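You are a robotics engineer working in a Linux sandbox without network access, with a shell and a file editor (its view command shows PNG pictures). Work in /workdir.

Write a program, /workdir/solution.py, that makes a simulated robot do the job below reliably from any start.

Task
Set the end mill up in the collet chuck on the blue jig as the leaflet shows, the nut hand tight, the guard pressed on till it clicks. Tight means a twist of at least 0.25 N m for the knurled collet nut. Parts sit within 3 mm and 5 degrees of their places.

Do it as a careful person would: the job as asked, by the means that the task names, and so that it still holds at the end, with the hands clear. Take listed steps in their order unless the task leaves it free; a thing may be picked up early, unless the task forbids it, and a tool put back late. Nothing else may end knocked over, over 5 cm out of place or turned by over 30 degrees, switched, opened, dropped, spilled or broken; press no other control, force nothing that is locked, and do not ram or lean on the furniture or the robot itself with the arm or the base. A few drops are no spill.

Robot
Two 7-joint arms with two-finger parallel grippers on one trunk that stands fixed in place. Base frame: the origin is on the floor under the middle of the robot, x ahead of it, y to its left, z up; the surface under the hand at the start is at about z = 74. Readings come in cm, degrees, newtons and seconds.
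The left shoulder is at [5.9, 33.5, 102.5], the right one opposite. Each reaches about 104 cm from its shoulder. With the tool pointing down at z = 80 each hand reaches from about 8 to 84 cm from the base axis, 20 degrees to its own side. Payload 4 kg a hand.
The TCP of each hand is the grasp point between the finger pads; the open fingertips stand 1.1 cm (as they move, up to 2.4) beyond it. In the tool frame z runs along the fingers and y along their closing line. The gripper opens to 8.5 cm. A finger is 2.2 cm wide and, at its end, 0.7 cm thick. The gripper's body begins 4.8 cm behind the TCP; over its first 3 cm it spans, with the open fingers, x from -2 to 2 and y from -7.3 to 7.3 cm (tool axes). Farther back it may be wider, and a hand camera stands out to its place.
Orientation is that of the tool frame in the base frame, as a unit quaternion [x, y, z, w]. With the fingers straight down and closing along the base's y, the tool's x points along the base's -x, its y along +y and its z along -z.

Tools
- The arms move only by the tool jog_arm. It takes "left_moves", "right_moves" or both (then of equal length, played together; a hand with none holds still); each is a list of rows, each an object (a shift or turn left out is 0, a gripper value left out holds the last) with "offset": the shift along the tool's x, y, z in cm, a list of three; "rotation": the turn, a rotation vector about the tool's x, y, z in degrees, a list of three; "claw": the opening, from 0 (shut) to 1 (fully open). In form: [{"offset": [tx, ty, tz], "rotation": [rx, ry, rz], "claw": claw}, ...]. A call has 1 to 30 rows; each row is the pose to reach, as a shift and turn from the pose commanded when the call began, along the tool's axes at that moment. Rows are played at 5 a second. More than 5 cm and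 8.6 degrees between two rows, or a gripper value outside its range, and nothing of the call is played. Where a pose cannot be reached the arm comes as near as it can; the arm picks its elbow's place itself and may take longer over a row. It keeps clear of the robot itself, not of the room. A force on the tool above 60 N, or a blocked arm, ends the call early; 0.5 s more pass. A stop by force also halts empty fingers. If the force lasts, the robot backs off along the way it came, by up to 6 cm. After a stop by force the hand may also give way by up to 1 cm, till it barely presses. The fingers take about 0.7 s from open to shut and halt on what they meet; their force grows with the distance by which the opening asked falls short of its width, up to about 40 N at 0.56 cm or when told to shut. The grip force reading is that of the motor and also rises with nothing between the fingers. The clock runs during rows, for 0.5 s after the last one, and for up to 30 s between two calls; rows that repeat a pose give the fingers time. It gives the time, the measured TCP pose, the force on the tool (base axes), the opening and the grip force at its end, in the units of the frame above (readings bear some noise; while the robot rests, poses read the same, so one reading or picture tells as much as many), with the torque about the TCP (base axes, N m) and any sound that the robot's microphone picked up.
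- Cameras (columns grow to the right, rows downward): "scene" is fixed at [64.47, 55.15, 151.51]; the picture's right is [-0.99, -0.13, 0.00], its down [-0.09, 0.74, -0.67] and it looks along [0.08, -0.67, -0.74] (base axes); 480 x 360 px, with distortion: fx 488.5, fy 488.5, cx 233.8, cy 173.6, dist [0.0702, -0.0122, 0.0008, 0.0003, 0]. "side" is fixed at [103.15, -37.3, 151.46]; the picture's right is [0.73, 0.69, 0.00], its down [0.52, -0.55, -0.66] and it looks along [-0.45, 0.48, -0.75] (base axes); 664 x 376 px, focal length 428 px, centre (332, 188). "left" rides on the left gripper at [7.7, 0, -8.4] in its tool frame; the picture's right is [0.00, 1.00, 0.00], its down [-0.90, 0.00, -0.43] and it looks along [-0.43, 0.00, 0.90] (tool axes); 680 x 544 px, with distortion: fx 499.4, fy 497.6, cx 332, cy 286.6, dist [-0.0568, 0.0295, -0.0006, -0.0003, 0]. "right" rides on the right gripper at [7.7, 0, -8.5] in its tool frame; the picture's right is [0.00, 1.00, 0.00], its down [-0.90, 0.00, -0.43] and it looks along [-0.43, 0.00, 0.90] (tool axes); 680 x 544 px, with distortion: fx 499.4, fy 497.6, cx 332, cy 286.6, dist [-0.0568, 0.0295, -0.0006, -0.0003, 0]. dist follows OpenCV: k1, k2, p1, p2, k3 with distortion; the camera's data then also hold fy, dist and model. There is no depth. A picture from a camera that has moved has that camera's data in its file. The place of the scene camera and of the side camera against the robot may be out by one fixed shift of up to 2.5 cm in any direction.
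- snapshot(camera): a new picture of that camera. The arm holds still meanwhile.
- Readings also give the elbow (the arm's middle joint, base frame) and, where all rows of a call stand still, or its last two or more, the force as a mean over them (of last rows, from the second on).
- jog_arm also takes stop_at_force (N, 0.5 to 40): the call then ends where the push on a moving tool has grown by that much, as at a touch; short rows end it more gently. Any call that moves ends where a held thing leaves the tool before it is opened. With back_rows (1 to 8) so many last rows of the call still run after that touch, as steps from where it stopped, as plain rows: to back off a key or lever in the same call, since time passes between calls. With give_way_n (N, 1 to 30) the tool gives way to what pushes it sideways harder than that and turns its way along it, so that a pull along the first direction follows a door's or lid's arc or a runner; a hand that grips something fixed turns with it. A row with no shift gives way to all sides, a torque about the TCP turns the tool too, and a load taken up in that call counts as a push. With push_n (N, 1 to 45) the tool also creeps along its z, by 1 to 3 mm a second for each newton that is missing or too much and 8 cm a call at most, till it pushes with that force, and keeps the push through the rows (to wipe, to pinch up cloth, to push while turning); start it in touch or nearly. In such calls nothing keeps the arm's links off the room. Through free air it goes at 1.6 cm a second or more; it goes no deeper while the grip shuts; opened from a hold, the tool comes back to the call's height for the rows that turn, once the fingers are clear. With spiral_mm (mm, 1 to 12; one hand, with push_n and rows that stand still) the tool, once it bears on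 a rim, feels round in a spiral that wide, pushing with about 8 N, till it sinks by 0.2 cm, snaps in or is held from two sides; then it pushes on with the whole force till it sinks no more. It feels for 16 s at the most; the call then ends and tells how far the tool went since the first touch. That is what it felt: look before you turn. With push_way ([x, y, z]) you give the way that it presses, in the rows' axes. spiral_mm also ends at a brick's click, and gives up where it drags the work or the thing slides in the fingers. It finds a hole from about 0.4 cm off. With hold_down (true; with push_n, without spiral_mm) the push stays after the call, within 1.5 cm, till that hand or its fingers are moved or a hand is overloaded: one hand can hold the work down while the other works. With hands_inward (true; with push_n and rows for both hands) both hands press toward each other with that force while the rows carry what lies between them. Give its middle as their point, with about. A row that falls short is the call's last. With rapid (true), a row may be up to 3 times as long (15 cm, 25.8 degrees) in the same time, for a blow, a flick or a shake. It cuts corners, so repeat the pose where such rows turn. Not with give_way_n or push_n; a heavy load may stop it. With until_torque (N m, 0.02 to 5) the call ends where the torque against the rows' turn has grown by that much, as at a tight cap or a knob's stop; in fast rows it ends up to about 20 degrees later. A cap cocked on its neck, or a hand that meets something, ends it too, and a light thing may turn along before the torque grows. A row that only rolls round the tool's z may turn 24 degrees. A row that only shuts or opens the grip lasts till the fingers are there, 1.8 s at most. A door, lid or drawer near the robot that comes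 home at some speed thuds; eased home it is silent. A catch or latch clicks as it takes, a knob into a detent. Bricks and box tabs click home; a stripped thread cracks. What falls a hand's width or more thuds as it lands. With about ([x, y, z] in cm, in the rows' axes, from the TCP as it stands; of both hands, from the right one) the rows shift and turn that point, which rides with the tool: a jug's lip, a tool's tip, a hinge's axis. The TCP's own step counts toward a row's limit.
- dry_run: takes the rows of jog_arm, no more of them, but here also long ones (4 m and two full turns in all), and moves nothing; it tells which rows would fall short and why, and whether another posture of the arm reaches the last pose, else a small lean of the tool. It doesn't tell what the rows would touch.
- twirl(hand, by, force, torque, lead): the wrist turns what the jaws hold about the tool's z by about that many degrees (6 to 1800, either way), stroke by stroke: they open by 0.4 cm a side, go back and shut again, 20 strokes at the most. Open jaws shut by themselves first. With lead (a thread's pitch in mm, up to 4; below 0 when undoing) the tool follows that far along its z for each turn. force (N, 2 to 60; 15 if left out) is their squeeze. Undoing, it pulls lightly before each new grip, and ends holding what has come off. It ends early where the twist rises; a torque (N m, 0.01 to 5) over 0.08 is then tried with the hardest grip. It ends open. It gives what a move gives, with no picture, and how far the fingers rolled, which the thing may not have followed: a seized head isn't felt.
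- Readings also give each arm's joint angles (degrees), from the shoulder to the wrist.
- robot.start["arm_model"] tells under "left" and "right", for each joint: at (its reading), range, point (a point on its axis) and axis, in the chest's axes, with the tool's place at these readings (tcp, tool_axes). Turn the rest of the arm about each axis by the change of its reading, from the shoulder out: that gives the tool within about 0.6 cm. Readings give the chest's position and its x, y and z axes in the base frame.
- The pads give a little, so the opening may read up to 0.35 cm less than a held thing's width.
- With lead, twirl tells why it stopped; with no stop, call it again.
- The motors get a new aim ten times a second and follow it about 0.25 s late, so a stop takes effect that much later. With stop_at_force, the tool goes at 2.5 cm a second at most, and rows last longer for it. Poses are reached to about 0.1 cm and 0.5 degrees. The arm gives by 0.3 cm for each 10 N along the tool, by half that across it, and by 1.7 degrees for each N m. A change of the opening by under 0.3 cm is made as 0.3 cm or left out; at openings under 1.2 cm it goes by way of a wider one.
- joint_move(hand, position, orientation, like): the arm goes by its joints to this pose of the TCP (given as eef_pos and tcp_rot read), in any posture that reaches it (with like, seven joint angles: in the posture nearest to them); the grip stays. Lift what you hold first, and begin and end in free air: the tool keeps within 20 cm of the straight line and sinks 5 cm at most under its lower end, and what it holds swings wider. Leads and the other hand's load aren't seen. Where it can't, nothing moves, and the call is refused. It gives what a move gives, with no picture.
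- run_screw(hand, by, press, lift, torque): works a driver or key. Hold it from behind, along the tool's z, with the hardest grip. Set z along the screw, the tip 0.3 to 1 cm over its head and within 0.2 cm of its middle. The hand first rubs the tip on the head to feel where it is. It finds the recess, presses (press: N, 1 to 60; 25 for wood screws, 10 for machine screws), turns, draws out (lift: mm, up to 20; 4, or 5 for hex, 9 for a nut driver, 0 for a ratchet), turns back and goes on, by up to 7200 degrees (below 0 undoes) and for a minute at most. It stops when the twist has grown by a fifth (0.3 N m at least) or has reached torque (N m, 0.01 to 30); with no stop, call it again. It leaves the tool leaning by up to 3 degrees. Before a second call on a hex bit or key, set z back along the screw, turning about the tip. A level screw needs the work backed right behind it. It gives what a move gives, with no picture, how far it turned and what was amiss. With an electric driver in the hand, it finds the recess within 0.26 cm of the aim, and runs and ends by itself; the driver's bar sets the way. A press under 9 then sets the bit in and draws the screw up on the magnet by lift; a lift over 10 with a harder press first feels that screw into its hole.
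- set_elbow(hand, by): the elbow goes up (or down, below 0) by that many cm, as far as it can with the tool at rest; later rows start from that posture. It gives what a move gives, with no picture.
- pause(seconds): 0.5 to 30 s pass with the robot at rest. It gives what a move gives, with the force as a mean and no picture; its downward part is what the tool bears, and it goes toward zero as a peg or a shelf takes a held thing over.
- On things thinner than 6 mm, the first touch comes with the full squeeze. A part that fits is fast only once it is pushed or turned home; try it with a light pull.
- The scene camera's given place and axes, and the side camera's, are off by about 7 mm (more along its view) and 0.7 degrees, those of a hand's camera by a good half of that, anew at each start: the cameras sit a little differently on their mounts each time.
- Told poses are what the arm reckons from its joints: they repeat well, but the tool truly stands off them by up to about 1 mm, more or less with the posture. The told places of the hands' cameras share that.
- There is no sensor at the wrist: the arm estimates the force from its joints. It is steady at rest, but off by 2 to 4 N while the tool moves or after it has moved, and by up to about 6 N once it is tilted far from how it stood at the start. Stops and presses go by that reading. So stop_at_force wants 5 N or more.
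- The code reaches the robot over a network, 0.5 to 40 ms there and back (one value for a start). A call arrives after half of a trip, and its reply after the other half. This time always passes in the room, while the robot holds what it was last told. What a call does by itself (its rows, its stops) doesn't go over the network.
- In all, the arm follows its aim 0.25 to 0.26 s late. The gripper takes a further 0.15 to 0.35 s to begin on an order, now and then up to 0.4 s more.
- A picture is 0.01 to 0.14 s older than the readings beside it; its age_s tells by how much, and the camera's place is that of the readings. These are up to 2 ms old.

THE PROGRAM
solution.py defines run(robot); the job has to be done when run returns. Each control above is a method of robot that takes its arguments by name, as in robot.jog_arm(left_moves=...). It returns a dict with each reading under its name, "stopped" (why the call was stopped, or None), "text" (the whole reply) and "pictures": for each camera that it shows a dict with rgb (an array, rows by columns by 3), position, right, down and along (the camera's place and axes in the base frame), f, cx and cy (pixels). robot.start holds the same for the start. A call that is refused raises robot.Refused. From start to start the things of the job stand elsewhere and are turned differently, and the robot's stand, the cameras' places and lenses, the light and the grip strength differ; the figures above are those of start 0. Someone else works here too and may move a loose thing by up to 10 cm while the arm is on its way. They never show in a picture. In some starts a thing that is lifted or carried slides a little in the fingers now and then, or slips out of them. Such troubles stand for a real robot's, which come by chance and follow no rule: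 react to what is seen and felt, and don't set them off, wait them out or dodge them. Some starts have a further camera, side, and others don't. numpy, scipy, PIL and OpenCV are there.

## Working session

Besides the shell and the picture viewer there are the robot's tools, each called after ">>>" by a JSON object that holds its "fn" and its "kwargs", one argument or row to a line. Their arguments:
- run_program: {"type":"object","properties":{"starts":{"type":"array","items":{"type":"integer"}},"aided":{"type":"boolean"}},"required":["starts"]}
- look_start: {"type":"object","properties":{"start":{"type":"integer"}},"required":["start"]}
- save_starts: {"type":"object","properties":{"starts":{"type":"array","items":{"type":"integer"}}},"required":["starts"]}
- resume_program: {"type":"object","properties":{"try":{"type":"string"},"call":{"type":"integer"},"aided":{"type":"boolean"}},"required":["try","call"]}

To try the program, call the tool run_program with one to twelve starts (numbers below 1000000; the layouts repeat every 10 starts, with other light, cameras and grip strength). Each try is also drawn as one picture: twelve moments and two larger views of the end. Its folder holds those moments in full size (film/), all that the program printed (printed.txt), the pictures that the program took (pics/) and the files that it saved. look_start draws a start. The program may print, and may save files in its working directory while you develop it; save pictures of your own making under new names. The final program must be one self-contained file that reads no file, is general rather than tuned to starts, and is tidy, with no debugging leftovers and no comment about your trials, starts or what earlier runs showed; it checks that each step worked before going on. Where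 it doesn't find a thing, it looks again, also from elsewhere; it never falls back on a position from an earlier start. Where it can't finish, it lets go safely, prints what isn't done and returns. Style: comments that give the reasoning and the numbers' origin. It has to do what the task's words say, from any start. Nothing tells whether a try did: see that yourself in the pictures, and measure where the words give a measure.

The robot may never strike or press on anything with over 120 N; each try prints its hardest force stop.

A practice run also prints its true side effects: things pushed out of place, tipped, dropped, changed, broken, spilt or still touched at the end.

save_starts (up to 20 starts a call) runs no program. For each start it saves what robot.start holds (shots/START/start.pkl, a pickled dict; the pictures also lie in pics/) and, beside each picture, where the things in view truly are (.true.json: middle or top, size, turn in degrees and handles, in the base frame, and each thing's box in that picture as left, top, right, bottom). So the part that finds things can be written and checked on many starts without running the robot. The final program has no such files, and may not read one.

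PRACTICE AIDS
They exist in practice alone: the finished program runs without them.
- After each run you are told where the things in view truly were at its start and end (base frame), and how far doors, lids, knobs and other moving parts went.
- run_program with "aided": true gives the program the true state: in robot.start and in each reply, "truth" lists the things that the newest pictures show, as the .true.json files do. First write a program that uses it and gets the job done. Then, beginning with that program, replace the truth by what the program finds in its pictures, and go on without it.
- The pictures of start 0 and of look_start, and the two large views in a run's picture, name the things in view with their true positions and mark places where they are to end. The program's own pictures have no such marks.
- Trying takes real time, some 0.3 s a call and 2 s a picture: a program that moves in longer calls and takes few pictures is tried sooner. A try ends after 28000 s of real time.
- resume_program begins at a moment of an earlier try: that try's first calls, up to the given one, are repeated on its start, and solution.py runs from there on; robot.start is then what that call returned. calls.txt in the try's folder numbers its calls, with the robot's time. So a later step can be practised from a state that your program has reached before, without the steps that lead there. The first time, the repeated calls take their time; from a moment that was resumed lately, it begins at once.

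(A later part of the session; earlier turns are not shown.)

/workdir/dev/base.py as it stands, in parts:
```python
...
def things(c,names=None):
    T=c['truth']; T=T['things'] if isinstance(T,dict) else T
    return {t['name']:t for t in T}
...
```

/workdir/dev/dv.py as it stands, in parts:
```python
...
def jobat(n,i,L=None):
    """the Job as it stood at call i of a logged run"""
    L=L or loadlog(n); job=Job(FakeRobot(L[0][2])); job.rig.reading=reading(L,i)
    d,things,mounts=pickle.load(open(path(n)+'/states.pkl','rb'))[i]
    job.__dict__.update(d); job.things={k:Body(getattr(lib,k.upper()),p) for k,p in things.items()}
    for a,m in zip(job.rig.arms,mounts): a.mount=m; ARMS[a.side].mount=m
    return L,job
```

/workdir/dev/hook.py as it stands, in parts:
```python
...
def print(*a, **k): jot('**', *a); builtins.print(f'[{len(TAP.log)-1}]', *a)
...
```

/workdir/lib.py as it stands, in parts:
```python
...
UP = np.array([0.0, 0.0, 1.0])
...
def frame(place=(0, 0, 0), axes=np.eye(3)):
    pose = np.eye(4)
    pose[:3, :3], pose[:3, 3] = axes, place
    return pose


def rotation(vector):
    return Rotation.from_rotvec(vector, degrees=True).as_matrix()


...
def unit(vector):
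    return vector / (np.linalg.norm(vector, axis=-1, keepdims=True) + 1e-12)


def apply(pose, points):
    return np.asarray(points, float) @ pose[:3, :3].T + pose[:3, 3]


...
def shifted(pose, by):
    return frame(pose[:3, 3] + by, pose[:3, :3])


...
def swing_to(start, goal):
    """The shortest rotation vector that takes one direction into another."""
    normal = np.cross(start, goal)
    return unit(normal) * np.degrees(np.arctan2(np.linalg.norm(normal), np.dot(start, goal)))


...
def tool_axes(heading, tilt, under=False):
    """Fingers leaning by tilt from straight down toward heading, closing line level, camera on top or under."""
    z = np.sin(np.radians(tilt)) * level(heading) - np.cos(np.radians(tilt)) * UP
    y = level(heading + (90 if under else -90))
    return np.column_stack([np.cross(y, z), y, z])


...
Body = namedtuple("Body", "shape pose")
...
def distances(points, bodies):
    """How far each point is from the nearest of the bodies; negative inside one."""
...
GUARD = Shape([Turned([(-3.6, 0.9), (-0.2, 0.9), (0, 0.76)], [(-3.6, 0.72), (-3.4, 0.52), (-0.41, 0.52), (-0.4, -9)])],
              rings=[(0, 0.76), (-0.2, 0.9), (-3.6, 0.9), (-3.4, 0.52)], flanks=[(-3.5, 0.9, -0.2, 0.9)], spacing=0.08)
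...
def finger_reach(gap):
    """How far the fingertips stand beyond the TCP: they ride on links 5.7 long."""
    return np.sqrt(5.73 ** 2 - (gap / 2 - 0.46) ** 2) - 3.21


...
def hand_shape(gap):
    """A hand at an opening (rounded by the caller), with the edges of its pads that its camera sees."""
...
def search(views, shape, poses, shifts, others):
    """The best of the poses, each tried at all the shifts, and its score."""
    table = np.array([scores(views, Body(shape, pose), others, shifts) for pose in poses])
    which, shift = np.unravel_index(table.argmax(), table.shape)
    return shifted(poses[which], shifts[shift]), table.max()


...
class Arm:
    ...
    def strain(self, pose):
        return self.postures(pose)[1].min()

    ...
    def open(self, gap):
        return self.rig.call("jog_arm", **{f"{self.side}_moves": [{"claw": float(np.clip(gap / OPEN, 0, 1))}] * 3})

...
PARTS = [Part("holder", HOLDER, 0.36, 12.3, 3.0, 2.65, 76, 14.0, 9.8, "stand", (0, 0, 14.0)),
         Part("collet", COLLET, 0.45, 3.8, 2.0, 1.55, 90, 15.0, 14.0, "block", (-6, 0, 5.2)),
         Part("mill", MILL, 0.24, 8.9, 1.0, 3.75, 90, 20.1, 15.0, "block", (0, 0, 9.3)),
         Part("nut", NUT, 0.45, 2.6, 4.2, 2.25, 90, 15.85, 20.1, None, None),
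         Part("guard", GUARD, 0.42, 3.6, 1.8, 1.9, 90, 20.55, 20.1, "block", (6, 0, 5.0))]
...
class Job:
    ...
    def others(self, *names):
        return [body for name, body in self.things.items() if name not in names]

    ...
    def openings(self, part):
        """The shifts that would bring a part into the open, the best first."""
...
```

View /tmp/a.png

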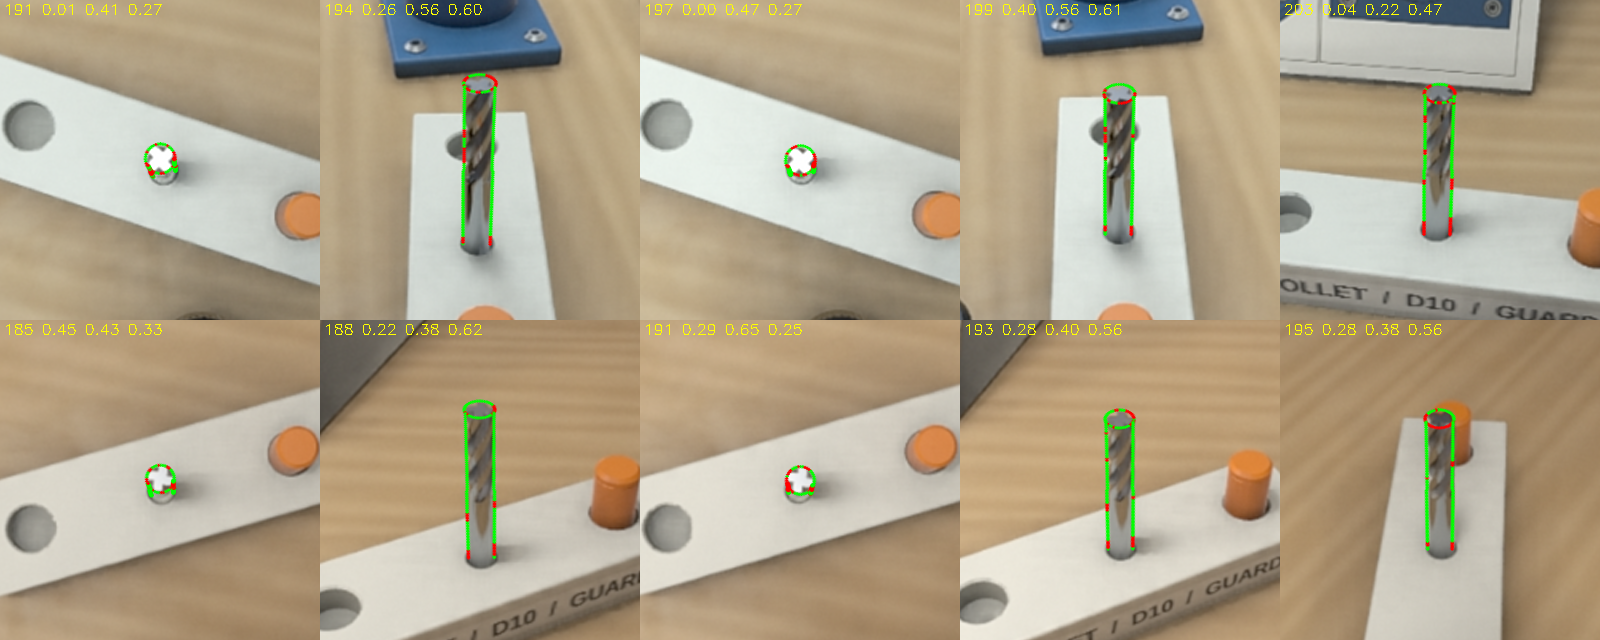

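```bash
cd /workdir && cat > dev/found.py <<'EOF'
import re,glob,numpy as np,collections
def vec(s): return np.array(s.replace(',',' ').split(),float)
D=collections.defaultdict(list)
for f in sorted(glob.glob('runs/0[234]*/notes.txt')):
    for l in open(f):
        m=re.search(r'\] (\w+) found (\S+) .*\[([^\[]*)\] (True|False) +T \[(.*?)\]',l)
        if m: D[m[1],'found',np.linalg.norm(vec(m[3])-vec(m[5]))<1.5].append(float(m[2]))
        m=re.search(r'\] (\w+) candidate (\S+) \[(.*?)\].*T \[(.*?)\]',l)
        if m and f>'runs/029':
            d=np.linalg.norm(vec(m[3])-vec(m[4]))
            if d<1 or d>4: D[m[1],'cand',d<1].append(float(m[2]))
        m=re.search(r'\] (\w+) (inspected|held|measured) (\S+) .*T \[(.*?)\]',l)
        if m: D[m[1],m[2],True].append(float(m[3]))
for k in sorted(D):
    v=np.sort(D[k]); print(k,len(v),v[:14] if k[2] else v[::-1][:14],np.median(v))
EOF
python3 dev/found.py; cat > /tmp/n4.py <<'EOF'
from dv import *
L,job=jobat('runs/034_start46',443); P=PARTS[4]
pose=frame((80.58,.92,74.87),rotation(swing_to(UP,unit(np.array([-.11,-.99,0])))))
job.things['guard']=Body(GUARD,pose); print(list(job.things),job.placed)
ops=job.openings(P); print(len(ops),ops[:8])
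tips=hand_shape(0).skin
for arm in job.rig.arms:
  for heading in range(-120,121,30):
    row=[]
    for tilt in (15,25,35,45,55):
      for under in (False,True):
        axes=tool_axes(heading,tilt,under); first=frame(np.array([81,6 if arm.side=='left' else -1,74.5])-finger_reach(0)*axes[:,2],axes)
        pts=np.vstack([apply(shifted(first,r*UP),tips) for r in (0,2,5,9,14,19)])
        row.append(f"{arm.strain(first):.0f}/{arm.strain(shifted(first,(94-first[2,3])*UP)):.0f}/{distances(pts,job.others('guard')).min():.1f}")
    print(arm.side,heading,*[f'{x:14s}' for x in row])
EOF
./py /tmp/n4.py
```

```text
('block', 'measured', True) 242 [0.89 0.89 0.89 0.9  0.9  0.9  0.9  0.9  0.91 0.91 0.91 0.91 0.91 0.92] 0.94
('collet', 'cand', np.False_) 15 [0.56 0.42 0.41 0.4  0.38 0.37 0.34 0.34 0.3  0.28 0.27 0.27 0.26 0.18] 0.34
('collet', 'cand', np.True_) 22 [0.38 0.39 0.48 0.49 0.49 0.5  0.54 0.56 0.61 0.62 0.62 0.62 0.63 0.69] 0.62
('collet', 'found', np.True_) 16 [0.53 0.54 0.56 0.59 0.62 0.62 0.63 0.64 0.67 0.76 0.76 0.77 0.77 0.77] 0.655
('collet', 'held', True) 55 [0.65 0.65 0.65 0.65 0.66 0.66 0.66 0.66 0.67 0.68 0.68 0.68 0.68 0.69] 0.7
('collet', 'inspected', True) 38 [0.61 0.64 0.65 0.65 0.66 0.66 0.66 0.66 0.66 0.67 0.67 0.67 0.67 0.68] 0.7
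('collet', 'measured', True) 104 [0.45 0.51 0.51 0.53 0.59 0.63 0.63 0.65 0.66 0.67 0.69 0.69 0.69 0.69] 0.795
('guard', 'cand', np.False_) 40 [0.69 0.49 0.41 0.39 0.39 0.39 0.38 0.38 0.38 0.37 0.37 0.36 0.36 0.35] 0.255
('guard', 'cand', np.True_) 44 [0.58 0.62 0.62 0.63 0.63 0.63 0.64 0.64 0.64 0.64 0.64 0.64 0.65 0.65] 0.66
('guard', 'found', np.True_) 22 [0.39 0.63 0.63 0.64 0.64 0.65 0.65 0.65 0.65 0.65 0.65 0.66 0.66 0.66] 0.655
('guard', 'held', True) 42 [0.39 0.69 0.69 0.7  0.71 0.72 0.73 0.73 0.74 0.75 0.75 0.75 0.75 0.76] 0.77
('guard', 'inspected', True) 74 [0.09 0.66 0.69 0.71 0.73 0.74 0.74 0.74 0.75 0.75 0.75 0.75 0.76 0.76] 0.79
('guard', 'measured', True) 88 [0.47 0.54 0.69 0.72 0.72 0.75 0.76 0.76 0.76 0.76 0.76 0.77 0.77 0.77] 0.82
('holder', 'cand', np.False_) 21 [0.29 0.29 0.26 0.25 0.24 0.22 0.2  0.2  0.18 0.16 0.16 0.14 0.13 0.11] 0.16
('holder', 'cand', np.True_) 14 [0.46 0.49 0.5  0.54 0.68 0.71 0.72 0.73 0.73 0.73 0.75 0.75 0.76 0.83] 0.725
('holder', 'found', np.True_) 23 [0.49 0.5  0.51 0.51 0.52 0.52 0.53 0.54 0.54 0.54 0.54 0.55 0.56 0.57] 0.55
('holder', 'held', True) 89 [0.16 0.16 0.19 0.22 0.22 0.32 0.37 0.41 0.59 0.61 0.61 0.63 0.64 0.65] 0.69
('holder', 'inspected', True) 44 [0.61 0.61 0.62 0.62 0.63 0.64 0.64 0.64 0.64 0.64 0.65 0.65 0.65 0.65] 0.67
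('holder', 'measured', True) 120 [0.49 0.5  0.57 0.57 0.58 0.59 0.59 0.59 0.61 0.61 0.61 0.63 0.63 0.64] 0.86
('mill', 'cand', np.False_) 222 [0.74 0.68 0.61 0.58 0.57 0.53 0.49 0.49 0.47 0.47 0.47 0.45 0.45 0.44] 0.12
('mill', 'cand', np.True_) 73 [0.25 0.3  0.31 0.35 0.46 0.48 0.5  0.5  0.5  0.51 0.51 0.52 0.52 0.53] 0.64
('mill', 'found', np.False_) 20 [0.74 0.61 0.55 0.5  0.47 0.45 0.45 0.44 0.44 0.41 0.4  0.39 0.34 0.3 ] 0.405
('mill', 'found', np.True_) 41 [0.31 0.48 0.51 0.52 0.52 0.53 0.55 0.56 0.57 0.57 0.58 0.6  0.6  0.61] 0.64
('mill', 'held', True) 78 [0.47 0.47 0.49 0.49 0.49 0.5  0.5  0.5  0.5  0.5  0.5  0.5  0.51 0.51] 0.57
('mill', 'inspected', True) 38 [0.04 0.35 0.4  0.4  0.41 0.42 0.43 0.43 0.43 0.43 0.43 0.44 0.44 0.45] 0.46
('mill', 'measured', True) 131 [0.04 0.1  0.23 0.26 0.27 0.27 0.28 0.31 0.32 0.34 0.36 0.36 0.36 0.36] 0.48
('nut', 'cand', np.False_) 11 [0.35 0.31 0.29 0.27 0.26 0.23 0.21 0.17 0.13 0.12 0.11] 0.23
('nut', 'cand', np.True_) 14 [0.69 0.7  0.84 0.88 0.89 0.89 0.89 0.89 0.9  0.9  0.91 0.91 0.91 0.93] 0.89
('nut', 'found', np.True_) 10 [0.81 0.84 0.86 0.87 0.87 0.88 0.89 0.89 0.89 0.89] 0.875
('nut', 'held', True) 54 [0.78 0.78 0.78 0.78 0.78 0.79 0.79 0.79 0.79 0.79 0.8  0.8  0.8  0.81] 0.82
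('nut', 'inspected', True) 73 [0.71 0.71 0.72 0.72 0.73 0.74 0.74 0.74 0.74 0.75 0.75 0.75 0.75 0.76] 0.78
('nut', 'measured', True) 96 [0.02 0.75 0.81 0.81 0.81 0.81 0.82 0.82 0.83 0.83 0.84 0.84 0.84 0.85] 0.89
('stand', 'measured', True) 96 [0.84 0.84 0.85 0.85 0.86 0.86 0.86 0.86 0.86 0.86 0.86 0.87 0.87 0.87] 0.88
['jig', 'stand', 'block', 'holder', 'collet', 'mill', 'nut', 'guard'] ['holder', 'collet', 'mill', 'nut']
97 [array([-4.1 , 11.28,  0.  ]), array([-2.74,  7.52,  0.  ]), array([ -2.08, -11.82,   0.  ]), array([-1.39,  7.88,  0.  ]), array([-2.08, 11.82,  0.  ]), array([0., 8., 0.]), array([ -0., -12.,   0.]), array([ 0., 12.,  0.])]
left -120 inf/inf/0.8    inf/inf/2.0    inf/inf/2.1    inf/inf/2.2    inf/inf/2.3    inf/inf/2.3    inf/inf/2.4    inf/inf/2.4    inf/inf/2.5    inf/inf/2.5   
left -90 inf/inf/0.6    inf/inf/0.6    inf/inf/1.6    inf/inf/1.6    inf/inf/2.1    inf/inf/2.1    inf/inf/2.1    inf/inf/2.1    inf/inf/1.9    inf/inf/1.9   
left -60 inf/inf/-0.7   inf/inf/-0.7   0/2/-0.7       0/2/-0.7       0/0/-0.6       0/0/-0.6       0/0/-0.0       0/0/-0.0       0/0/0.5        0/0/0.5       
left -30 0/inf/-0.9     5/inf/-0.9     0/0/-0.9       3/4/-0.9       1/0/-0.9       1/2/-0.9       2/1/-0.8       2/1/-0.8       3/2/-0.9       3/2/-0.9      
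left 0 1/inf/-0.6     1/inf/-0.6     0/0/-1.0       0/0/-1.0       0/0/-1.2       0/0/-1.2       1/0/-1.2       1/0/-1.2       1/1/-1.2       1/1/-1.2      
left 30 inf/inf/-0.9   inf/inf/-0.9   3/inf/-1.1     3/inf/-0.8     1/inf/-1.1     1/inf/-1.1     2/1/-1.1       2/1/-1.1       3/2/-1.2       3/2/-1.2      
left 60 inf/inf/-0.7   inf/inf/-0.7   inf/inf/-1.0   inf/inf/-1.0   inf/inf/-1.2   inf/inf/-1.2   inf/inf/-1.2   inf/inf/-1.2   inf/inf/-0.9   inf/inf/-0.9  
left 90 inf/inf/-0.8   inf/inf/-0.8   inf/inf/-0.8   inf/inf/-0.8   inf/inf/-0.8   inf/inf/-0.8   inf/inf/-0.8   inf/inf/-0.8   inf/inf/-0.8   inf/inf/-0.8  
left 120 inf/inf/-0.7   inf/inf/-0.7   inf/inf/-0.5   inf/inf/-0.5   inf/inf/0.1    inf/inf/0.1    inf/inf/0.9    inf/inf/0.9    inf/inf/1.5    inf/inf/1.5   
right -120 inf/inf/-0.7   inf/inf/-0.7   inf/inf/-0.4   inf/inf/-0.4   inf/inf/0.4    inf/inf/0.4    inf/inf/1.3    inf/inf/1.3    inf/inf/1.5    inf/inf/1.5   
right -90 inf/inf/-0.8   inf/inf/-0.8   inf/inf/-0.8   inf/inf/-0.8   inf/inf/-0.8   inf/inf/-0.8   inf/inf/-0.7   inf/inf/-0.7   inf/inf/-0.7   inf/inf/-0.7  
right -60 inf/inf/-0.8   inf/inf/-0.8   inf/inf/-0.8   inf/inf/-0.8   inf/inf/-1.0   inf/inf/-1.0   inf/inf/-0.9   inf/inf/-0.9   inf/inf/-1.1   inf/inf/-1.1  
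right -30 inf/inf/-0.8   inf/inf/-0.9   inf/inf/-1.0   inf/inf/-1.0   inf/inf/-1.2   inf/inf/-1.0   inf/inf/-1.1   inf/inf/-1.1   inf/inf/-1.1   inf/inf/-1.1  
right 0 inf/inf/-0.8   inf/inf/-0.7   0/2/-1.0       0/2/-1.0       0/0/-1.0       0/0/-1.0       1/0/-1.2       1/0/-1.2       1/1/-1.1       1/1/-1.1      
right 30 inf/inf/-0.9   inf/inf/-0.9   0/0/-1.2       3/inf/-1.2     1/0/-1.2       1/2/-1.2       2/1/-1.2       2/1/-1.2       2/2/-1.2       2/2/-1.2      
right 60 inf/inf/-0.7   inf/inf/-0.7   0/inf/-0.7     0/inf/-0.7     0/0/-0.7       0/0/-0.7       0/0/-0.7       0/0/-0.7       1/0/-0.2       1/0/-0.3      
right 90 inf/inf/-0.2   inf/inf/-0.2   inf/inf/0.8    inf/inf/0.8    inf/inf/1.8    inf/inf/1.8    inf/inf/1.5    inf/inf/1.5    inf/inf/1.2    inf/inf/1.2   
right 120 inf/inf/1.1    inf/inf/1.9    inf/inf/1.9    inf/inf/2.3    inf/inf/2.4    inf/inf/2.4    inf/inf/2.4    inf/inf/2.4    inf/inf/2.5    inf/inf/2.5   
```

```bash
cd /workdir && cat > /tmp/f8.py <<'EOF'
import re,glob,numpy as np
def vec(s): return np.array(s.replace(',',' ').split(),float)
for f in sorted(glob.glob('runs/0[234]*/notes.txt')):
    for l in open(f):
        m=re.search(r'\[(\d+) .*\] (mill|guard) found (\S+) .*\[([^\[]*)\] (True|False) +T \[(.*?)\] \S+ (\d+)',l)
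        if m and (np.linalg.norm(vec(m[4])-vec(m[6]))>1.5 or float(m[3])<.5): print(f[5:16],m[1],m[2],m[3],vec(m[4]),vec(m[6]),m[7])
        m=re.search(r'\[(\d+) .*\] (mill) candidate (\S+) \[(.*?)\] \[(.*?)\].*T \[(.*?)\] \S+ (\d+)',l)
        if m and f>'runs/029':
            d=np.linalg.norm(vec(m[4])-vec(m[6]))
            if d>4 and float(m[3])>.43 or d<1 and float(m[3])<.47: print('   cand',f[5:16],m[1],m[3],vec(m[4]),vec(m[5]),vec(m[6]),m[7])
EOF
python3 /tmp/f8.py; cat /tmp/n3.py
```

```text
028_start22 173 mill 0.61 [86.91 -4.32 74.29] [77.8 -9.4 76.3] 114
028_start22 495 guard 0.39 [ 72.49 -20.38  78.59] [ 72.5 -19.8  78.4] 0
028_start23 177 mill 0.55 [ 89.29 -15.83  74.39] [ 85.6 -24.   74.5] 90
028_start23 237 mill 0.44 [ 91.2  -29.38  74.48] [ 85.6 -24.   74.5] 90
028_start23 254 mill 0.44 [ 91.16 -29.76  74.5 ] [ 85.6 -24.   74.5] 90
028_start23 318 mill 0.74 [72.95 -3.49 74.32] [ 85.6 -24.   74.5] 90
028_start23 345 mill 0.39 [58.67  3.59 75.13] [ 85.6 -24.   74.5] 90
028_start23 369 mill 0.41 [60.71  2.89 74.43] [ 85.6 -24.   74.5] 90
028_start23 386 mill 0.45 [63.5   3.62 74.64] [ 85.6 -24.   74.5] 90
028_start23 402 mill 0.50 [60.22  2.92 74.39] [ 85.6 -24.   74.5] 90
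   cand 030_start23 29 0.35 [ 79.85 -33.61  74.46] [ 0.04  1.   -0.  ] [ 79.9 -33.7  74.5] 90
   cand 030_start23 39 0.31 [ 79.82 -33.65  74.34] [0.06 1.   0.  ] [ 79.9 -33.7  74.5] 90
030_start23 39 mill 0.31 [ 79.82 -33.65  74.34] [ 79.9 -33.7  74.5] 90
   cand 030_start23 108 0.30 [ 70.02 -37.14  74.5 ] [ 0.33  0.94 -0.  ] [ 70.1 -37.3  74.5] 90
   cand 030_start23 139 0.25 [ 64.07 -33.38  74.59] [-0.4   0.92 -0.  ] [ 64.  -33.5  74.5] 90
030_start23 149 mill 0.40 [ 63.38 -31.69  74.35] [ 64.  -33.5  74.5] 90
   cand 032_start41 295 0.47 [ 67.88 -23.22  75.92] [-0.09  0.94 -0.32] [ 55.  -17.9  74.5] 90
   cand 034_start44 194 0.49 [ 85.96 -24.78  74.51] [-0.99  0.17 -0.  ] [ 69.9 -19.6  78.8] 0
   cand 034_start47 220 0.68 [ 69.23 -26.96  76.11] [-0.44  0.9   0.02] [ 54.5 -15.9  74.5] 90
   cand 034_start47 254 0.74 [ 69.25 -27.18  76.29] [-0.46  0.89  0.07] [ 63.7 -13.7  74.5] 90
   cand 034_start47 304 0.47 [72.89 14.97 74.5 ] [0.38 0.93 0.  ] [93.7 22.  74.5] 90
   cand 034_start47 313 0.45 [73.65 17.14 74.63] [ 0.33  0.95 -0.  ] [93.7 22.  74.5] 90
034_start47 313 mill 0.45 [73.65 17.14 74.63] [93.7 22.  74.5] 90
   cand 034_start47 335 0.46 [93.41 22.04 74.5 ] [ 0.15 -0.99 -0.  ] [93.7 22.  74.5] 90
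   cand 034_start47 378 0.45 [72.86 14.56 74.5 ] [0.35 0.94 0.  ] [93.7 22.  74.5] 90
034_start47 411 mill 0.23 [ 83.91 -16.83  78.46] [93.7 22.  74.5] 90
034_start47 431 mill 0.34 [ 86.41 -17.87  74.36] [93.7 22.  74.5] 90
034_start47 465 mill 0.27 [ 89.72 -18.88  74.49] [93.7 22.  74.5] 90
034_start47 493 mill 0.29 [ 93.45 -19.8   74.35] [93.7 22.  74.5] 90
   cand 034_start47 512 0.53 [ 96.7  -20.23  74.3 ] [-1.    0.09 -0.  ] [93.7 22.  74.5] 90
   cand 034_start47 537 0.58 [95.09 -0.75 74.44] [ 0.13  0.99 -0.  ] [93.7 22.  74.5] 90
034_start47 546 mill 0.29 [69.78 -3.14 79.55] [93.7 22.  74.5] 90
   cand 034_start47 603 0.49 [95.03 -0.96 74.52] [ 0.13  0.99 -0.  ] [93.7 22.  74.5] 90
034_start47 634 mill 0.26 [64.4  12.98 74.47] [93.7 22.  74.5] 90
   cand 034_start47 676 0.61 [72.96 -3.5  74.48] [-1.    0.01 -0.  ] [93.7 22.  74.5] 90
   cand 034_start47 698 0.57 [95.14 -0.46 74.44] [ 0.13  0.99 -0.  ] [93.7 22.  74.5] 90
034_start47 709 mill 0.30 [69.76 -3.12 79.56] [93.7 22.  74.5] 90
034_start47 781 mill 0.27 [70.98 -3.89 74.45] [93.7 22.  74.5] 90
   cand 034_start47 796 0.47 [72.24 12.57 74.52] [-0.33 -0.94 -0.  ] [93.7 22.  74.5] 90
034_start47 796 mill 0.47 [72.24 12.57 74.52] [93.7 22.  74.5] 90
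   cand 034_start48 204 0.44 [ 67.13 -21.88  76.1 ] [ 0.15  0.99 -0.04] [ 57.3 -28.1  74.5] 90
034_start48 243 mill 0.48 [60.81  9.56 74.46] [60.7  9.5 74.5] 90
from dv import *
import lib
lib.note=lambda *w: print('   ',*[f"@{x[:3,3]} {x[:3,2]}" if getattr(x,'shape',0)==(4,4) else (round(x,2) if isinstance(x,float) else x) for x in w])
def place(P,c,ax):
    ax=unit(np.array(ax,float)); return frame((c[0],c[1],0),rotation(heading_of(ax)*UP))@resting(P.shape,P.lying)
for run,call,k,c,ax in (('runs/029_start21',275,2,(79.2,-12.2),(.96,.29,0)),('runs/029_start21',275,2,(75.05,-10.5),(.96,.28,0)),('runs/029_start21',275,2,(72.8,-8.24),(.94,.35,0)),('runs/029_start21',170,1,(77.42,-20.17),(-.41,.91,0)),('runs/029_start21',170,1,(72.53,-13.24),(-.78,.62,0)),('runs/028_start23',193,2,(85.6,-23.9),(.46,.89,0))):
    L,job=jobat(run,call); job.shunned=[]; P=PARTS[k]; job.things[P.name]=Body(P.shape,place(P,c,ax)); print(run,P.name,c)
    t=time.time(); p=job.plan(P); print('plan t',time.time()-t)
    if p is None:
        t=time.time(); kk=0
        for n,sh in enumerate(job.openings(P)):
            R=sorted(job.pushes(P,sh),key=lambda p:p[0])
            for c,a,f,l in R[:2]: print(n,round(time.time()-t),round(c,1),a.side,f[:3,3],f[:3,2],(l-f)[:3,3],apply(f,(0,0,2.5)))
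            kk+=bool(R)
            if kk>1: break
```

```bash
cd /workdir && ls && wc -l src/*.py
```

```text
__pycache__
build.sh
dev
kept
lib.py
pics
py
runs
shots
solution.py
src
start0
  114 src/10_head.py
  141 src/20_shapes.py
   65 src/30_things.py
  390 src/40_vision.py
  212 src/50_arm.py
  720 src/60_job.py
 1642 total
```

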